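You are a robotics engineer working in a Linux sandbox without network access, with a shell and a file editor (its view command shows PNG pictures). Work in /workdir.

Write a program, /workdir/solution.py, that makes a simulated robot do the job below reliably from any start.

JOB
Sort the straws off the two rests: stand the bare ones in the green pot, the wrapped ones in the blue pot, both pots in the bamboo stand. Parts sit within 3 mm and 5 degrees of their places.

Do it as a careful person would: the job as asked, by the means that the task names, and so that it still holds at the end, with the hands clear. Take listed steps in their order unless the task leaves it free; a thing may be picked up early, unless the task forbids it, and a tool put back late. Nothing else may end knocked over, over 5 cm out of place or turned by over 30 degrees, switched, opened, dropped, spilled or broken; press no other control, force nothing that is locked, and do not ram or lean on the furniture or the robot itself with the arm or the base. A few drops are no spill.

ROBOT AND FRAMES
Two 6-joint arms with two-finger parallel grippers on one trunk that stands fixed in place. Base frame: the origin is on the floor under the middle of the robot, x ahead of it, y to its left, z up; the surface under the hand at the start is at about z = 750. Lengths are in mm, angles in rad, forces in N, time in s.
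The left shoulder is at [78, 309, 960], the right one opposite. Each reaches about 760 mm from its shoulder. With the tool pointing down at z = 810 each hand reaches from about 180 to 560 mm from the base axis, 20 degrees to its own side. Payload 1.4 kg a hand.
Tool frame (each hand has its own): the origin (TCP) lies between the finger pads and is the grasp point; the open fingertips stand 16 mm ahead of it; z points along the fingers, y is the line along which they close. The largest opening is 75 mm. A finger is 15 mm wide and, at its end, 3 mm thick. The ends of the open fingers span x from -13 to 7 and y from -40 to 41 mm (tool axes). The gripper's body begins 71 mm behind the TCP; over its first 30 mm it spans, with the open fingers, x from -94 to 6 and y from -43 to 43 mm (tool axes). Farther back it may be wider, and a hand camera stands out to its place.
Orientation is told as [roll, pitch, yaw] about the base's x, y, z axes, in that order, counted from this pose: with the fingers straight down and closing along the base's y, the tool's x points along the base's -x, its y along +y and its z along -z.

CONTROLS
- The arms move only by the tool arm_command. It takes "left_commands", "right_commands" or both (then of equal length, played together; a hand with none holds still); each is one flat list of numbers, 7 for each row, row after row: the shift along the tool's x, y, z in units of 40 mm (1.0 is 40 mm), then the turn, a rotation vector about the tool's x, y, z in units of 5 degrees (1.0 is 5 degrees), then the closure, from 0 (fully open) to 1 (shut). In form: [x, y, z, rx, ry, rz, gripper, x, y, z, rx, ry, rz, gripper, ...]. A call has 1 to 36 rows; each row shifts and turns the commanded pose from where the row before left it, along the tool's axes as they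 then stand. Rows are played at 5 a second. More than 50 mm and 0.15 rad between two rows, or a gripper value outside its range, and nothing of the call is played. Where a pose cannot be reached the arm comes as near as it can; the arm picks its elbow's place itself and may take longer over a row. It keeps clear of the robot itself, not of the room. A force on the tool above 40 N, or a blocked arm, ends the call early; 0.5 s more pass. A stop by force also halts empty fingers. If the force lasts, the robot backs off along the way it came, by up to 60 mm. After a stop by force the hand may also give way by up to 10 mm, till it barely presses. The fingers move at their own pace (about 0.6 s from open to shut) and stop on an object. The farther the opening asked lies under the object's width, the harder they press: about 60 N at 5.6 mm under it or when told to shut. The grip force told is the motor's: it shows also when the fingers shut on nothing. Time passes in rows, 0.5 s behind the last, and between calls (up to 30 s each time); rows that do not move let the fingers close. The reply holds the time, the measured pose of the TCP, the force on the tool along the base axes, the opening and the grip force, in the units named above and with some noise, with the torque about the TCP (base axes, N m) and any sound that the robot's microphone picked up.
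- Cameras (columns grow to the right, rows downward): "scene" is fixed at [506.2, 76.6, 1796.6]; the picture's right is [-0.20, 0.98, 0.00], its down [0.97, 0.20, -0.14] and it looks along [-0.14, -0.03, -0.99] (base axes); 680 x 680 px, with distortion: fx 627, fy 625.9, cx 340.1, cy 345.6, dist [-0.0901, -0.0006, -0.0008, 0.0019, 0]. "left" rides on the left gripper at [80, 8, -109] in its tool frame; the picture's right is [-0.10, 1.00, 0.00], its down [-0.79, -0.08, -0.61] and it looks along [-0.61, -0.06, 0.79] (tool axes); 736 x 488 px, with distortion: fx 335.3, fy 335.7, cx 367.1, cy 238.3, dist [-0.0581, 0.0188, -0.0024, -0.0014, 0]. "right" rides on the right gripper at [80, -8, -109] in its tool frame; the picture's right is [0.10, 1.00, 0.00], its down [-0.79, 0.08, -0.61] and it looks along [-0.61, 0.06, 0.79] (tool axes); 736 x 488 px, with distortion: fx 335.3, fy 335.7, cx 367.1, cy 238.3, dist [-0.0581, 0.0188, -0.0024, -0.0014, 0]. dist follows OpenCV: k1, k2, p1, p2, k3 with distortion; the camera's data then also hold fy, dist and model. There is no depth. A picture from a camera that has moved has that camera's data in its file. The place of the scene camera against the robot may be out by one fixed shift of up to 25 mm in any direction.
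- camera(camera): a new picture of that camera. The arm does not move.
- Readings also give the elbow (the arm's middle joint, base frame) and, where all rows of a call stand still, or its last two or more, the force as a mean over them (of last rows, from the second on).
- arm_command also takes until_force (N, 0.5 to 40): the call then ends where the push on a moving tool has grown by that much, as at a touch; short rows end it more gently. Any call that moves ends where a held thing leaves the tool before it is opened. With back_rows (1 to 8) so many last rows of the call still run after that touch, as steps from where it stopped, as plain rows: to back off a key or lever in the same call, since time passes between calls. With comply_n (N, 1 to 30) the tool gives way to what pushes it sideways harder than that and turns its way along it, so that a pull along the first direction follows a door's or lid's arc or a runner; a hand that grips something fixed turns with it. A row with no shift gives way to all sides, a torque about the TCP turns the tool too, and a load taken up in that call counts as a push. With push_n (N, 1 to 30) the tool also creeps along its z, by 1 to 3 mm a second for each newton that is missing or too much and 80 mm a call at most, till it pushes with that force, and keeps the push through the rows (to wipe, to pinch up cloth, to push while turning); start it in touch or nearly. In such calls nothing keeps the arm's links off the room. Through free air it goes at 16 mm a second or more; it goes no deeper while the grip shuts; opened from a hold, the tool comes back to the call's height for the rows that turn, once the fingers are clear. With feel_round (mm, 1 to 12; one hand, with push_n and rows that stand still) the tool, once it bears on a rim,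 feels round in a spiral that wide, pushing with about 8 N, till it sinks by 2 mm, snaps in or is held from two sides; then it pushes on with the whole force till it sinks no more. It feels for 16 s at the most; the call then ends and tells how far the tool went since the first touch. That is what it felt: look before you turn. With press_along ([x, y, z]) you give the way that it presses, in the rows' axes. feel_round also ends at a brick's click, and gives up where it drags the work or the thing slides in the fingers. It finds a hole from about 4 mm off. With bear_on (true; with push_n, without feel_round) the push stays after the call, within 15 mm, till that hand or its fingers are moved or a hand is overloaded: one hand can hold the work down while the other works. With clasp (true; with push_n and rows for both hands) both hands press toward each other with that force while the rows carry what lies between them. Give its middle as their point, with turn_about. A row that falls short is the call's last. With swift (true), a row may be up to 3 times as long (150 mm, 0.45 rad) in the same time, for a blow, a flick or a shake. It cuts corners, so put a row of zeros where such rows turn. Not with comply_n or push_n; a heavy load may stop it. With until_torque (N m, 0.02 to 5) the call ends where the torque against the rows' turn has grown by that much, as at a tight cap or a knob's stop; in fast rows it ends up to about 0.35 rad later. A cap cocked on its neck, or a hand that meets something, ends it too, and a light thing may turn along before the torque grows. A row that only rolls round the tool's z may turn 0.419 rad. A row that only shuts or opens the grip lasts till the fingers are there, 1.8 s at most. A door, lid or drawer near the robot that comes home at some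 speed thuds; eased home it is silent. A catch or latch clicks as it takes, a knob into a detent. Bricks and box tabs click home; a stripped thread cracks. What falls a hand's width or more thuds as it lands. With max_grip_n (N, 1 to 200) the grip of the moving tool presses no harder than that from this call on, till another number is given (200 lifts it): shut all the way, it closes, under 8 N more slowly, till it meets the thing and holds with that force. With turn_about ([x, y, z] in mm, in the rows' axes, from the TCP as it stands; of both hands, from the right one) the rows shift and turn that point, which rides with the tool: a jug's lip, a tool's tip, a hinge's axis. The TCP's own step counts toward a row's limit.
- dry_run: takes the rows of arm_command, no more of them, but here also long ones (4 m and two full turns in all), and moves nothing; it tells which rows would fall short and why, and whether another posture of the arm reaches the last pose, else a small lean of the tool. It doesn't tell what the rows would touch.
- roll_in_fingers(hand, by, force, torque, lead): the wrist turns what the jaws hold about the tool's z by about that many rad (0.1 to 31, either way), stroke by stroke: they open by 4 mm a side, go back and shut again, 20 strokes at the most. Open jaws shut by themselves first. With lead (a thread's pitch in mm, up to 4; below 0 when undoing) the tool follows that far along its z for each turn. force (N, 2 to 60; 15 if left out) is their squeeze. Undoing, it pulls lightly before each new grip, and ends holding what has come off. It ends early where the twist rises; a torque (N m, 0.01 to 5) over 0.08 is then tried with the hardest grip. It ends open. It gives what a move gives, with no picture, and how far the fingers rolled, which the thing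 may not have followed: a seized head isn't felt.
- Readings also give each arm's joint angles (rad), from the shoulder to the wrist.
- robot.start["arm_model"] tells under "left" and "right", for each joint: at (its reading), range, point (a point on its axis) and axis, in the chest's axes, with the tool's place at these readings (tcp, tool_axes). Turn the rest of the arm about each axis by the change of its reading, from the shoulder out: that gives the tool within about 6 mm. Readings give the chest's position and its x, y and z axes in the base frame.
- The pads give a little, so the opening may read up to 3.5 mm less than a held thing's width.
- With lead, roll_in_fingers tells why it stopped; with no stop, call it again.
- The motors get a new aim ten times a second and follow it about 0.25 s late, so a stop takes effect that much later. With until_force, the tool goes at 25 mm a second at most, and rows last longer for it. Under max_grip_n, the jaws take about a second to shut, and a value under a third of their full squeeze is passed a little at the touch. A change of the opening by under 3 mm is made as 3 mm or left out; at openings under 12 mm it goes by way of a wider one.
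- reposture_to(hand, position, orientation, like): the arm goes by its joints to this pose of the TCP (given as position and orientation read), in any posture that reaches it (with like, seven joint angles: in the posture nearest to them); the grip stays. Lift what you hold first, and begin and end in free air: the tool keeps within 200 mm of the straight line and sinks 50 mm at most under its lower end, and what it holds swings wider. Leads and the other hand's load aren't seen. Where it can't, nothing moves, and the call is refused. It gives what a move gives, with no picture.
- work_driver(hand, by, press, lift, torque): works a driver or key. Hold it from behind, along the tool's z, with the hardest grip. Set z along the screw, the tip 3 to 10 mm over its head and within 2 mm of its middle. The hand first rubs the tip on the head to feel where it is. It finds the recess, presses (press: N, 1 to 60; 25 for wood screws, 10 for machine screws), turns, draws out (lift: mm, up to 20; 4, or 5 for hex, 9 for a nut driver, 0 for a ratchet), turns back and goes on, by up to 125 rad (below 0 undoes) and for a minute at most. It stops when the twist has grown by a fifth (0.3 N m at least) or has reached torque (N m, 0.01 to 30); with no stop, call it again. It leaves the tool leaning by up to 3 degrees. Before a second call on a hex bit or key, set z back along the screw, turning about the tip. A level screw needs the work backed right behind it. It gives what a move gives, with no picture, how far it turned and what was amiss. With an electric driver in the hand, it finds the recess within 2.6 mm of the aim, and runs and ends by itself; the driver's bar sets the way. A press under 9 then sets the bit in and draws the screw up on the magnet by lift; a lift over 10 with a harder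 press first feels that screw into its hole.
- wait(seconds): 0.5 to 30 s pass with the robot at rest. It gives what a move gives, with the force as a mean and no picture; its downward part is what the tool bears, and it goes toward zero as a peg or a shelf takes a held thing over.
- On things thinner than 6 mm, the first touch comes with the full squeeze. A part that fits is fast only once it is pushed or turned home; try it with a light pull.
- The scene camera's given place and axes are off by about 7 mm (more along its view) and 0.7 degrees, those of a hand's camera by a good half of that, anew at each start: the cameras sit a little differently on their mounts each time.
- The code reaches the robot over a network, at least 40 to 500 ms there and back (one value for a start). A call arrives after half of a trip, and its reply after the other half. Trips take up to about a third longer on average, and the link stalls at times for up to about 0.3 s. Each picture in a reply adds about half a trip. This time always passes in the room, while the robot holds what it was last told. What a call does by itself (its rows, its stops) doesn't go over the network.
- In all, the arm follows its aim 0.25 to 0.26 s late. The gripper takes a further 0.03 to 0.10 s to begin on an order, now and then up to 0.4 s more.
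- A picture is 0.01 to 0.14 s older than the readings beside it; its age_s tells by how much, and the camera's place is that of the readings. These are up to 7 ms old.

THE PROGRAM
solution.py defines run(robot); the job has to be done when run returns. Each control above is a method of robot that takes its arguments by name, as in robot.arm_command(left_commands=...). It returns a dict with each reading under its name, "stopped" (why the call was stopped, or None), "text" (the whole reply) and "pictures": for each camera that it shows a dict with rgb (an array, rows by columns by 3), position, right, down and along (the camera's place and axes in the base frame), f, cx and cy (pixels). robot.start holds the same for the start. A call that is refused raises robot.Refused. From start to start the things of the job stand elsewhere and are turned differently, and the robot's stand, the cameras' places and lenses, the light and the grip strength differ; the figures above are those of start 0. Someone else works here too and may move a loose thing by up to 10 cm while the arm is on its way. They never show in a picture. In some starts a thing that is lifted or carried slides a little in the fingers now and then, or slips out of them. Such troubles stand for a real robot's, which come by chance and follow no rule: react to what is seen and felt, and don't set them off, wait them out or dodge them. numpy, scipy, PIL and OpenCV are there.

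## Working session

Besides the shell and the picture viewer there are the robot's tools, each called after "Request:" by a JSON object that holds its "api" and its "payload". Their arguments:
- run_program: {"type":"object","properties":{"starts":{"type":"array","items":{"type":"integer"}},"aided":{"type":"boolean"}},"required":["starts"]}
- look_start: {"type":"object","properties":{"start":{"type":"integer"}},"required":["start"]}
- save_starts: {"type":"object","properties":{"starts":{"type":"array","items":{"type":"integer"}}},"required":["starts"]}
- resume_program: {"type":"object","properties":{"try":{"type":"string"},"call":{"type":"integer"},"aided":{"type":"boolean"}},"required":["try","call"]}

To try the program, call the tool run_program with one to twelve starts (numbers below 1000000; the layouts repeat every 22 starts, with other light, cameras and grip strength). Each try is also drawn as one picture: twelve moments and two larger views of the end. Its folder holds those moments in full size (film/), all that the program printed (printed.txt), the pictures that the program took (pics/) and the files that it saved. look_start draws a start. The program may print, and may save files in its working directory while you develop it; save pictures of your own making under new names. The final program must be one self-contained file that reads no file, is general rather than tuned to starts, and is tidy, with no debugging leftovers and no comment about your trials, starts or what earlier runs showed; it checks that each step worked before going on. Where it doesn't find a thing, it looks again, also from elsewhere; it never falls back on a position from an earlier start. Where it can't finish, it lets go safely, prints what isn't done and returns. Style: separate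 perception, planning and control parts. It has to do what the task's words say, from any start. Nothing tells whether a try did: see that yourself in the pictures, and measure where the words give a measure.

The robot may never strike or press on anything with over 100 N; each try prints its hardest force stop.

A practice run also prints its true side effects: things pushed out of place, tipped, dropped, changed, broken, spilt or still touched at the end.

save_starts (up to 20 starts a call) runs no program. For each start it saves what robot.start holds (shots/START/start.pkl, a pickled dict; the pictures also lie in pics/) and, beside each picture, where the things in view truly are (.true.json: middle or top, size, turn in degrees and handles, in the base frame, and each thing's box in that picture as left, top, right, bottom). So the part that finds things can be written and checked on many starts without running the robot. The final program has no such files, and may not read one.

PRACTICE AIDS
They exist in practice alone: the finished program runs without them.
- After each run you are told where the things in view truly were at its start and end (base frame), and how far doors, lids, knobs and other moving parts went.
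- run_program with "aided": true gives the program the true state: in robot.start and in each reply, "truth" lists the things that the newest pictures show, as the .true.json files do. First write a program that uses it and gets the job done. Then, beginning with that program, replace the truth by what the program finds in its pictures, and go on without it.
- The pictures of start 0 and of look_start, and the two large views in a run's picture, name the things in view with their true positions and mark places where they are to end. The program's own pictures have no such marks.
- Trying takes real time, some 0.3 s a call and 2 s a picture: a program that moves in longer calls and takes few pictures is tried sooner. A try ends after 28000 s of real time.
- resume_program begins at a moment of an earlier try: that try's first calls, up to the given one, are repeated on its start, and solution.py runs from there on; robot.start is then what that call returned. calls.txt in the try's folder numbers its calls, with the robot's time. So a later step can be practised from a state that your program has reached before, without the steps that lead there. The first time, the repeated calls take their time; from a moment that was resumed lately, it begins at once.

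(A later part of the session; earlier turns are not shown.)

```bash
cd /workdir/dev; ls; wc -l src/*.py; cat src/4_planning.py
```

```text
ba.py
base.py
build.py
chk.py
e.py
e1.py
e10.py
e11.py
e12.py
e13.py
e14.py
e2.py
e3.py
e4.py
e40.py
e41.py
e42.py
e43.py
e44.py
e45.py
e46.py
e47.py
e48.py
e49.py
e5.py
e50.py
e6.py
e7.py
e8.py
e9.py
ed.py
em.py
em2.py
ff.py
fz.py
geo.py
h_inj.py
h_tip.py
harness.py
inj1.py
kin0.py
lib.py
lv.py
mc.py
mc1.py
mkset.py
mont.py
notch.pkl
o1.txt
o2.txt
r_bare.npy
r_wrapped.npy
res1.pkl
res2.pkl
s.sh
scenes.pkl
src
src_v1
src_v2
src_v3
src_v4
src_v5
src_v6
sum.sh
t1.py
t10.py
t10b.py
t11.py
t12.py
t13.py
t14.py
t15.py
t16.py
t17.py
t18.py
t19.py
t2.py
t20.py
t21.py
t22.py
t23.py
t24.py
t25.py
t26.py
t27.py
t28.py
t29.py
t3.py
t30.py
t31.py
t32.py
t33.py
t34.py
t35.py
t36.py
t37.py
t38.py
t39.py
t4.py
t40.py
t41.py
t42.py
t43.py
t44.py
t5.py
t6.py
t7.py
t8.py
t9.py
trk.py
v.py
x1.py
z.py
   188 src/1_geometry.py
   287 src/2_models.py
   606 src/3_perception.py
   540 src/4_planning.py
   108 src/5_control.py
   582 src/6_task.py
  2311 total
# ============================================================================
# Planning: clearance, routes, viewpoints, grasps and releases
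# ============================================================================

STRAW_OPENING = 27.0
PLAIN_LEAN = 12 * DEG  # the pitch of the fingers in an easy grasp of a lying straw
# Ways to lead a straw into a pot: its tilt away from the hand (degrees), and how far short of the middle it passes the rim.
SLANTS = ((6, -5), (0, 0), (12, -10), (0, 9), (-4, 18))
EASY_DROP = 70  # how far a straw may fall in its pot before a gentler way is sought
EASY_STRETCH = 750  # how far from an arm's base a pot can be filled with ease
POT_GRIP_HEIGHT = 86.0
# How far short of a pot's axis the grasp point stays: in a full grip, and in fingertip grips that draw a far pot nearer.
FULL_GRIP, TIP_GRIPS = (8,), (13, 18, 22)
POT_STANDOFF = 58.0  # how far behind its grasp the open hand comes down beside a pot
SHOVE = 100.0  # how far someone else may move a pot
ROBOT_BODY = (Convex(box((-100, 180), (-420, 420), (780, 900))),
              Convex(box((10, 115), (245, 355), (880, 1020))), Convex(box((10, 115), (-355, -245), (880, 1020))))
NO_LOAD = np.zeros((0, 3))
StrawMove = collections.namedtuple("StrawMove", "straw hand grasp goal drop berth")
PotMove = collections.namedtuple("PotMove", "cost pot place hand hold goal")


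def cloud(solid, spacing):
    """Points spread over a convex solid."""
    first, second = np.triu_indices(len(solid.corners), 1)
    shares = np.linspace(0, 1, 25)[:, None, None]
    points = (solid.corners[first] * shares + solid.corners[second] * (1 - shares)).reshape(-1, 3)
    points = np.vstack([solid.corners, points[solid.distance(points) > -1]])
    kept = np.unique((points / spacing).round(), axis=0, return_index=True)[1]
    return np.vstack([solid.corners, points[kept]])


@functools.lru_cache(maxsize=None)
def hand_cloud(opening):
    return np.vstack([cloud(part, 6) for part in Hand.fingers(opening)]
                     + [cloud(part, 16) for part in (Hand.BODY, Hand.MOTORS, Hand.LENS, Hand.STALK)])


@functools.lru_cache(maxsize=None)
def link_cloud(solid):
    return cloud(solid, 45 if solid is Hand.FOREARM else 24)


def load_cloud(thing, held):
    """Points of a straw or a pot that has that pose in the tool."""
    if isinstance(thing, Straw):
        return apply(held, np.linspace(-thing.half - 4, thing.half + 4, 20)[:, None] * UP)
    return apply(held, rings(*[(Pot.radius(z), z) for z in np.linspace(0, Pot.HEIGHT, 8)]))


def arm_points(hand, joints):
    """A few points along the forearm and the hand, to keep the two arms apart."""
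    _, elbow, wrist, tool = arm_frames(hand.side, joints, hand.state)
    return np.vstack([np.linspace(elbow[:3, 3], wrist[:3, 3], 3), apply(tool, [[-44, 0, -150], [-30, 0, -60], [0, 0, 0]])])


def outward(hand, point):
    """The level direction from the arm's base to a point."""
    return unit((point - arm_base(hand.side)) * [1, 1, 0])


def stretch(hand, point):
    """The level distance from the arm's base."""
    return np.linalg.norm((point - arm_base(hand.side) - hand.state[BASE][:3])[..., :2], axis=-1)


def raised(pose, height):
    return shift(z=height) @ pose


def backed_off(pose, distance):
    """The pose drawn back on the level, against the way that the fingers point."""
    return shift(*(-distance * unit(pose[:3, 2] * [1, 1, 0]))) @ pose


def along(stops, step):
    """The postures that follow the first stop, on straight ways through the others."""
    return [joints for first, second in zip(stops, stops[1:])
            for joints in np.linspace(first, second, 2 + int(abs(second - first).max() / step))[1:]]


class Room:
    """What one arm has to keep clear of: the things, the robot's body and the other arm in the given postures."""

    def __init__(self, world, hand, opening, load=NO_LOAD, ignore=(), other_postures=()):
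        self.hand = hand
        self.points = np.vstack([hand_cloud(round(opening)), load])
        things = [thing for thing in world.things() if not isinstance(thing.parent, Hand) and thing not in ignore]
        things += [Sheaf(pot) for pot in things if isinstance(pot, Pot) and pot.straws]
        self.tall = [(thing.place, thing.top if isinstance(thing, Sheaf) else thing.HEIGHT)
                     for thing in things if isinstance(thing, (Pot, Sheaf))]
        self.solids = [self._entry(thing.pose, part) for thing in things for part in thing.parts]
        self.solids += [self._entry(np.eye(4), part) for part in ROBOT_BODY]
        self.other_arm = [arm_points(world.other(hand), joints) for joints in other_postures]

    @staticmethod
    def _entry(pose, part):
        corners = apply(pose, part.corners)
        return inverse(pose), part, corners.min(0) - 60, corners.max(0) + 60

    def gap_of(self, points):
        """The least distance of the points from the table and the solids, up to 60 mm."""
        gap = min(60.0, points[:, 2].min() - TABLE)
        points = points[points[:, 2] < TABLE + 330]
        for back, part, low, high in self.solids:
            near = points[((points > low) & (points < high)).all(1)]
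            if len(near):
                gap = min(gap, part.distance(apply(back, near)).min())
        return gap

    def _surface(self, joints):
        tool = arm_frames(self.hand.side, joints, self.hand.state)[3]
        links = [apply(pose, link_cloud(solid)) for pose, solid in self.hand.links(joints)[1:]]
        return np.vstack([apply(tool, self.points)] + links)

    def gap(self, joints):
        apart = [np.linalg.norm(arm_points(self.hand, joints)[:, None] - points, axis=-1).min() - 190
                 for points in self.other_arm]
        return min([self.gap_of(self._surface(joints))] + apart)

    def risk(self, joints):
        """From 0 to 1, how likely the arm would touch a pot that is no longer where it was seen."""
        points = self._surface(joints)
        nearest = min((np.linalg.norm((points[points[:, 2] < place[2] + height + 7] - place)[:, :2], axis=1).min(initial=1e3)
                       for place, height in self.tall), default=1e3)
        return np.clip(1 - (nearest - Pot.RIM_RADIUS - 10) / SHOVE, 0, 1)

    def joints(self, pose):
        return solve_joints(self.hand.side, pose, self.hand.state)

    def reaches(self, pose, spare):
        """Whether the arm would still reach the pose if it lay that much farther out."""
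        return self.joints(shift(*(spare * outward(self.hand, pose[:3, 3]))) @ pose) is not None

    def admits(self, poses, margin):
        """Whether the arm reaches all the poses and keeps the margin, or its own margin, at each."""
        postures = []
        for pose in poses:
            postures.append(self.joints(pose))
            if postures[-1] is None:
                return False
        return all(self.gap(joints) >= least for joints, least in zip(postures, np.broadcast_to(margin, len(poses))))

    def route(self, goal):
        """Postures that lead from the present one to the goal, above the pots if that can be; or None.

        Near a tight end the margin tapers off.
        """
        start = self.hand.joints
        ends = [(joints, self.gap(joints) - 3) for joints in (start, goal)]
        for margin, taper in ((22, 20), (14, 10), (7, 0)):
            for vias in itertools.chain(self._arches(start, goal), self._zigzags(start, goal)):
                if all(self.gap(joints) >= min([margin] + [gap + taper * abs(joints - end).max() for end, gap in ends])
                       for joints in along([start, *vias, goal], 0.04)):
                    return [*vias, goal]
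        return None

    def _exposure(self, stops):
        """The cost of a way: its length, its stay among the pots, and above all how far it pushes in among them."""
        risks = np.array([self.risk(joints) for joints in [stops[0]] + along(stops, 0.06)])
        return np.sum(0.02 + 0.15 * risks[1:] + 2 * np.diff(risks).clip(0))

    def _lifts(self, joints):
        """Ways up from a posture, each a list of one posture; first those that get above the pots at the least risk."""
        pose = arm_frames(self.hand.side, joints, self.hand.state)[3]
        tops = [self.joints(shift(*(rise * UP - back * outward(self.hand, pose[:3, 3]))) @ pose)
                for rise, back in itertools.product((50, 110, 190, 280), (0, 25, 50, 120))]
        tops += [joints - [0, swing, 0, 0, 0, 0] for swing in (0.12, 0.24, 0.36)]  # the whole arm, from its shoulder
        safe = max([TABLE] + [place[2] + height + 20 for place, height in self.tall])
        return sorted(([top] for top in tops if top is not None), key=lambda lift: (
            self._exposure([*lift, joints]) + 3 * self.risk(*lift) + max(safe - self._surface(*lift)[:, 2].min(), 0) / 100))

    def _arches(self, start, goal):
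        """Ways up, across and down; the least risky first."""
        if not any(self.risk(joints) for joints in along([start, goal], 0.06)):
            yield []
        ups, downs = self._lifts(start), self._lifts(goal)
        arches = [up + down for up, down in itertools.product([[]] + ups[:5], [[]] + downs[:5])]
        yield from sorted(arches, key=lambda vias: self._exposure([start, *vias, goal]))
        for up, down in itertools.zip_longest(ups, downs, fillvalue=[]):
            yield from (up, down, up + down)

    def _zigzags(self, start, goal):
        ends = [arm_frames(self.hand.side, joints, self.hand.state)[3] for joints in (start, goal)]
        random = np.random.default_rng(0)
        for count in [1] * 120 + [2] * 200:
            vias = [self.joints(shift(*random.normal([-40, 0, 100], 90)) @ between(*ends, share))
                    for share in np.sort(random.uniform(size=count))]
            if all(joints is not None for joints in vias):
                yield vias

    def legs(self, route):
        """The route in parts, with a break before each short stretch on which the risk grows."""
        leg, previous, steps = [], self.hand.joints, np.inf
        for stop in route:
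            for count, joints in enumerate(along([previous, stop], 0.04)):
                if steps >= 4 and self.risk(joints) > self.risk(previous) + 0.02:
                    yield leg + [previous] if count else leg
                    leg, steps = [], 0
                previous, steps = joints, steps + 1
            leg.append(stop)
        yield leg

    def level_route(self, start, goal, margin):
        """Poses that lead a load from the start to the goal in straight lines, as low as can be; or None.

        Near a tight start the margin tapers off.
        """
        across, tight = unit(np.cross(UP, goal[:3, 3] - start[:3, 3])), self.gap_of(apply(start, self.points)) - 2
        for rise, aside in itertools.product((0, 50, 130, 230), (0, 30, -30, 60, -60, 100, -100, 140, -140)):
            first, last = raised(start, rise), raised(goal, rise)
            stops = [start, first, shift(*(aside * across)) @ between(first, last, 0.5), last, goal]
            poses = [between(a, b, share) for a, b in zip(stops, stops[1:])
                     for share in np.linspace(0, 1, 2 + int(np.linalg.norm(b[:3, 3] - a[:3, 3]) / 12))[1:]]
            gone = np.linalg.norm(np.array(poses)[:, :3, 3] - start[:3, 3], axis=1)
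            if self.admits(poses, np.minimum(margin, tight + 0.1 * gone)):
                return [pose for pose, needed in zip(stops[1:], (rise, aside, rise, True)) if needed]
        return None


def parking(hand):
    """The posture in which an arm is out of the way and out of the scene camera's view of the things."""
    return ideal_joints(hand.side, tool_pose([250, hand.side * 560, 1020], hand.side * 55 * DEG, 10 * DEG))


def viewpoints(room, camera, target, pitches, distances, swings=(0, 20, -20, 40, -40)):
    """Postures in which the hand's camera shows the target between the fingers, the preferred first."""
    heading = bearing(outward(room.hand, target))
    for swing, distance, pitch in itertools.product(swings, distances, pitches):
        pose = tool_pose(target, heading - room.hand.side * swing * DEG, pitch * DEG)
        pose = pose @ shift(*-(camera.state[:3, 3] + distance * np.array([-np.sin(21 * DEG), 0, np.cos(21 * DEG)])))
        if room.admits([pose], 35):
            yield room.joints(pose)


def above(grasp, height):
    """A pose on the way to a straw: straight down at the last, before that along the leaning fingers."""
    return raised(backed_off(grasp, max(height - 12, 0) * max(-grasp[2, 0], 0) / abs(grasp[2, 2])), height)


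def straw_view(grasp):
    """From here the hand's camera shows the straw that it is about to grasp."""
    return raised(grasp @ shift(35), 65)


def straw_grasps(world, hand, straw, spare):
    """Grasps near the end of a lying straw that will be its top, the preferred first."""
    room = Room(world, hand, STRAW_OPENING, ignore=[straw])
    options = [(0.8 * abs(lean - 2) + abs(stub - 23), way, stub, lean * DEG) for way in (1, -1)
               for stub in (14, 18, 22, 27, 32, 42, 48, 56, 64, 80) for lean in range(-10, 40, 5)]
    for _, way, stub, lean in sorted(options):
        axis = way * straw.axis
        centred = tool_pose(straw.place + (straw.half - stub) * axis, bearing(axis), lean + np.arcsin(axis[2]))
        if not room.reaches(centred, spare):
            continue
        lying_low = centred[2, 3] < TABLE + 14
        for depth in (8.0, 11.0, 13.0, 14.5) if lying_low else (5.0, 8.0):
            pose = centred @ shift(1, 0, -depth)
            if room.admits([pose], -1.5 if lying_low else 3) and room.admits(
                    [above(pose, 12), above(pose, 30), above(pose, 60), straw_view(pose)], 3):
                yield pose
                break


def footward(held):
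    """For a straw with that pose in the tool: the way to its foot, and the tool's pitch at which it lies level."""
    down = held[:3, 2] * np.sign(held[0, 2])
    return down, np.arctan2(-down[2], down[0])


class Insertion:
    """The way of a held straw into a pot: from clear above it, through the mouth, down to the release."""

    def __init__(self, straw, held, sheaf, slant, heading, drop):
        (tilt, short), (down, lean) = slant, footward(held)
        pose = tool_pose(np.zeros(3), heading, np.pi / 2 + lean - tilt * DEG)
        axis, foot = -pose[:3, :3] @ down, apply(pose, held[:3, 3] + straw.half * down)
        passage = sheaf.place + Pot.HEIGHT * UP - ring(short, 0.0, [heading])[0]
        self.descent = [shift(*(passage + axis * z / axis[2] - foot)) @ pose
                        for z in np.linspace(12, Pot.FLOOR + drop - Pot.HEIGHT, 6)]
        self.mouth, self.release, self.drop = self.descent[0], self.descent[-1], drop
        self.clear = raised(self.mouth, sheaf.top - Pot.HEIGHT)
        self.away = raised(backed_off(self.release, 65), 25) @ turn("y", 10 * DEG)


def plan_insertion(world, hand, straw, held, pot, spare):
    """The way into the pot that lets a straw with that pose in the tool fall the least, or None."""
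    room, sheaf = Room(world, hand, STRAW_OPENING, ignore=[straw, pot]), Sheaf(pot, straw)
    heading, margin = bearing(outward(hand, pot.place)), 3 + spare / 5

    def spares_pot(way):
        return all(min(pot.distance(points).min(), sheaf.distance(points).min()) >= margin
                   for points in (apply(pose, room.points) for pose in way.descent[::-1]))

    options = []
    for rank, slant in enumerate(SLANTS):
        drop = next((drop for drop in range(38, int(112 - spare), 6)
                     if spares_pot(Insertion(straw, held, sheaf, slant, heading, drop))), None)
        if drop is not None:
            options += [(5 * rank + 0.3 * abs(swing) + 0.5 * drop, slant, heading + swing * DEG, drop)
                        for swing in range(-45, 46, 15)]
    for _, *choice in sorted(options):
        way = Insertion(straw, held, sheaf, *choice)
        if room.reaches(way.clear, spare) and room.admits([way.release, way.mouth, way.clear, way.away], margin + 4):
            return way
    return None


def nearest_first(hands, point):
    return sorted(hands, key=lambda hand: stretch(hand, point))


def plan_direct(world, straw, pot, hands, spare):
    """A move that stands the straw in the pot: the first gentle one, else the gentlest of the first few; or None."""
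    moves = []
    for hand in nearest_first(hands, straw.place):
        for grasp in straw_grasps(world, hand, straw, spare / 2):
            held = inverse(grasp) @ straw.pose
            way = plan_insertion(world, hand, straw, held, pot, spare)
            if way is not None:
                # A way that a slight turn of the straw in the fingers would spoil counts as a long fall.
                frail = plan_insertion(world, hand, straw, turn("y", 4 * DEG) @ held, pot, 0) is None
                moves.append(StrawMove(straw, hand, grasp, way.release, way.drop + 30 * frail, None))
                if moves[-1].drop <= EASY_DROP or len(moves) == 5:
                    return min(moves, key=lambda move: move.drop)
    return min(moves, key=lambda move: move.drop, default=None)


@contextlib.contextmanager
def supposing(thing, pose):
    """Plan for a while as if the thing had that pose."""
    state, parent = thing.state, thing.parent
    thing.state, thing.parent = pose, None
    try:
        yield
    finally:
        thing.state, thing.parent = state, parent


def berths(world, hand, straw, drawn=1.0):
    """Free notches for the straw, as (rest, pose), with the straw drawn toward the arm; the nearest first."""
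    options = []
    for rest in world.all(Rest):
        slide = drawn * np.sign(apply(inverse(rest.pose), arm_base(hand.side))[1]) * (straw.half - rest.RIB_OFFSET - 6)
        options += [(rest, rest.pose @ rest.notch_pose(notch, slide))
                    for notch in rest.NOTCHES if world.in_notch(rest, notch) in (None, straw)]
    return sorted(options, key=lambda option: stretch(hand, option[1][:3, 3]))


def resting_places(world, hand, straw):
    """Every place where a held straw could be put down: the notches, then free spots of the table."""
    for drawn in (1.0, 0.5, 0.0, -0.5):
        yield from berths(world, hand, straw, drawn)
    room, near = Room(world, hand, STRAW_OPENING), world.all(Stand)[0].place[0] + 40
    spots = box(np.arange(near, near + 250, 40), np.arange(-480, 481, 40), (TABLE + 17,))
    for spot in sorted(spots, key=lambda spot: stretch(hand, spot)):
        pose = shift(*spot) @ turn("z", bearing(outward(hand, spot))) @ turn("y", np.pi / 2)
        if room.gap_of(load_cloud(straw, pose)) > 16:
            yield None, pose


def laying(room, held, target, margin):
    """The tool's pose at which a straw with that pose in the tool lies just over the target, or None."""
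    for way, height in itertools.product((1, -1), (1, 2.5, 4)):
        pose = tool_pose(np.zeros(3), bearing(way * target[:3, 2]), footward(held)[1])
        pose = shift(*(target[:3, 3] + height * UP - apply(pose, held[:3, 3]))) @ pose
        if room.admits([pose, above(pose, 12), above(pose, 30), above(pose, 60)], margin):
            return pose
    return None


def plan_straw(world, straw, pot, hands, spare):
    """The direct move of a straw or, if it would then fall far, a move to a better notch first; or None."""
    best = plan_direct(world, straw, pot, hands, spare)
    for hand in nearest_first(hands, straw.place):
        if best is not None and (best.drop <= EASY_DROP or straw.tries > 2):
            break
        room = Room(world, hand, STRAW_OPENING, ignore=[straw])
        grasps = list(itertools.islice(straw_grasps(world, hand, straw, spare / 2), 40))
        for rest, pose in berths(world, hand, straw)[:6] if grasps else []:
            if np.linalg.norm(pose[:3, 3] - straw.place) < 8:
                continue
            with supposing(straw, pose):
                then = plan_direct(world, straw, pot, [hand], spare + 4)
            if then is not None and (best is None or then.drop < best.drop - 15):
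                goals = ((grasp, laying(room, inverse(grasp) @ straw.pose, pose, 4)) for grasp in grasps)
                best = next((StrawMove(straw, hand, grasp, goal, then.drop, (rest, pose))
                             for grasp, goal in goals if goal is not None), best)
    return best


def choose_straw(world, straws, pot, busy):
    """The next move: strays that lie on top first, then the easy straws of the hand that is at work; or None."""
    hands = list(world.hands.values())

    def order(straw):
        hand = nearest_first(hands, straw.place)[0]
        layer = 1 if straw.parent is not None else 0 if straw.place[2] > TABLE + 12 else 2
        return straw.tries > 1, layer, hand is not busy, stretch(hand, straw.place)

    straws = sorted(straws, key=order)
    fresh = itertools.takewhile(lambda straw: straw.parent is not None and straw.tries <= 1, straws)
    direct = (plan_direct(world, straw, pot, hands, 10) for straw in fresh)
    easy = (move for move in direct if move is not None and move.drop <= EASY_DROP)
    others = (plan_straw(world, straw, pot, hands, 10) for straw in straws)
    return next((move for move in itertools.chain(easy, others) if move is not None), None)


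def pot_grip(pitch, short):
    """The pose of a pot in a tool that holds it from the side; higher up if the camera would come too near the table."""
    return inverse(tool_pose([-short, 0, POT_GRIP_HEIGHT + 2 * max(pitch / DEG - 78, 0)], 0, pitch))


def carry_height(*places):
    """The height of a pot's foot on its way: just above the table, or above the stand if one of the places is there."""
    return TABLE + 15 + (Stand.HEIGHT if max(place[2] for place in places) > TABLE + 4 else 0)


def pot_hold(held, place, heading, tip=0.0):
    """The tool's pose at which a pot with that pose in the tool stands at the place, upright or tipped forward."""
    grip = inverse(held)
    return shift(*place) @ turn("z", heading) @ turn("y", tip) @ turn("z", -bearing(grip[:3, 2])) @ grip


def pot_approach(hold):
    """The poses by which the open hand comes to a pot; it leaves by the first two."""
    return [raised(backed_off(hold, POT_STANDOFF + 20), 90), raised(backed_off(hold, POT_STANDOFF), 40),
            backed_off(hold, POT_STANDOFF)]


def pot_setting(room, held, place, heading):
    """The hold that sets a pot down. If it has slid so that the hand would come too low, it is tipped a little."""
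    holds = [pot_hold(held, place, heading, tip * DEG) for tip in range(9)]
    return next((hold for margin in (3, 1) for hold in holds
                 if room.admits([between(hold, pot_approach(hold)[1], share) for share in (0, 0.2, 0.5)], margin)), holds[0])


def pot_holds(world, hand, pot, held, place, margin):
    """Holds of the pot at a place that have a free way in and out, as (cost, pose), the freest first."""
    room = Room(world, hand, FULL_OPENING, ignore=[pot])
    options = []
    for swing in range(-64, 65, 8):
        heading = bearing(outward(hand, place)) + swing * DEG
        hold = pot_setting(room, held, place, heading) if pot.parent is hand else pot_hold(held, place, heading)
        poses = [hold, raised(hold, Stand.HEIGHT + 12), backed_off(hold, POT_STANDOFF / 2)] + pot_approach(hold)
        if room.reaches(hold, margin / 3) and room.admits(poses, margin):
            gap = min(room.gap(room.joints(pose)) for pose in poses)
            options.append((0.08 * abs(swing) - min(gap, 16), hold))
    return sorted(options, key=lambda option: option[0])


def plan_carry(world, hand, pot, held, start, place, margin):
    """The way of a lifted pot to above the place, as (cost, route, hold at the place), or None."""
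    room = Room(world, hand, 2 * Pot.radius(POT_GRIP_HEIGHT), load_cloud(pot, held), ignore=[pot])
    for cost, hold in pot_holds(world, hand, pot, held, place, margin)[:3]:
        route = room.level_route(start, raised(hold, carry_height(place) - place[2]), margin)
        if route is not None:
            return cost + len(route) + 0.05 * (max(pose[2, 3] for pose in route) - start[2, 3]), route, hold
    return None


def pot_picks(world, pot, short):
    """Ways to take the pot where it stands, as (cost, hand, the pot's pose in the tool, hold), the cheapest first."""
    picks = []
    for hand, pitch in itertools.product(world.hands.values(), (70, 67, 64, 60, 56, 74, 78, 82)):
        held = pot_grip(pitch * DEG, short)
        picks += [(cost + 1.2 * abs(69 - pitch) + 0.04 * stretch(hand, pot.place), hand, held, hold)
                  for cost, hold in pot_holds(world, hand, pot, held, pot.place, 5)[:1]]
    return sorted(picks, key=lambda pick: pick[0])


def pot_moves(world, pot, places, grips=FULL_GRIP):
    """The best way to bring the pot to each of the places that it can go to, in the first grip that reaches it."""
    picks = next(filter(None, (pot_picks(world, pot, short) for short in grips)), [])
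    for place in places:
        options = []
        for cost, hand, held, hold in picks:
            carry = plan_carry(world, hand, pot, held, raised(hold, carry_height(pot.place, place) - pot.place[2]), place, 5)
            if carry is not None:
                options.append(PotMove(cost + carry[0], pot, place, hand, hold, carry[2]))
            if len(options) == 4:
                break
        if options:
            yield min(options, key=lambda move: move.cost)


def filling_places(world, pot):
    """Other free places on the table within easy reach of both arms and out of the hands' way, with their costs."""
    stand = world.all(Stand)[0]
    places = box(np.arange(stand.place[0], 730, 12), np.arange(-240, 241, 12), (TABLE,))
    farthest = np.max([stretch(hand, places) for hand in world.hands.values()], axis=0)
    gaps = [thing.distance(places + 3 * UP) - Pot.RIM_RADIUS for thing in world.all((Stand, Rest))]
    gaps += [np.linalg.norm((places - other.place)[:, :2], axis=1) - 108 for other in world.all(Pot) if other is not pot]
    gaps += [straw.distance(places + 22 * UP) - 95 for straw in world.all(Straw) if not isinstance(straw.parent, Hand)]
    gap, way = np.min(gaps, axis=0), np.linalg.norm(places - pot.place, axis=1)
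    costs = 0.5 * way + np.maximum(farthest - 680, 0) - 3 * np.minimum(gap, 50)
    free = (farthest < EASY_STRETCH - 20) & (gap > 12) & (way > 25)
    return list(zip(costs[free], places[free]))


def staging_moves(world, pot, others):
    """Moves to some well spaced filling places; first the cheap ones that leave a cheap one for each other pot."""
    options, places = [], []
    for cost, place in filling_places(world, pot):
        with supposing(pot, shift(*place)):
            later = [filling_places(world, other) for other in others if other is not pot]
        if all(later):
            options.append((cost + sum(min(cost for cost, _ in choice) for choice in later), place))
    for _, place in sorted(options, key=lambda option: option[0]):
        if all(np.linalg.norm(place - other) > 36 for other in places):
            places.append(place)
    return pot_moves(world, pot, places[:14], FULL_GRIP + TIP_GRIPS)


def plan_staging(world, pots):
    """A move of one of the pots to a filling place, or None."""
    return next((move for pot in pots for move in staging_moves(world, pot, pots)), None)


def plan_making_way(world, pots, plan, later=()):
    """A move of one of the pots after which the plan can be made and the later pots have room, or None."""
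    for pot in pots:
        for move in staging_moves(world, pot, later):
            with supposing(pot, shift(*move.place)):
                if plan() is not None:
                    return move
    return None


def plan_seating(world, places):
    """The move of that pot to its place which best leaves a way for the other, or None."""
    options = []
    for pot, place in places.items():
        for move in pot_moves(world, pot, [place]):
            with supposing(pot, shift(*place)):
                later = [next(pot_moves(world, other, [places[other]]), None) for other in places if other is not pot]
            options.append((move.cost + sum(1000 if after is None else after.cost for after in later), move))
    return min(options, key=lambda option: option[0], default=(0, None))[1]
```

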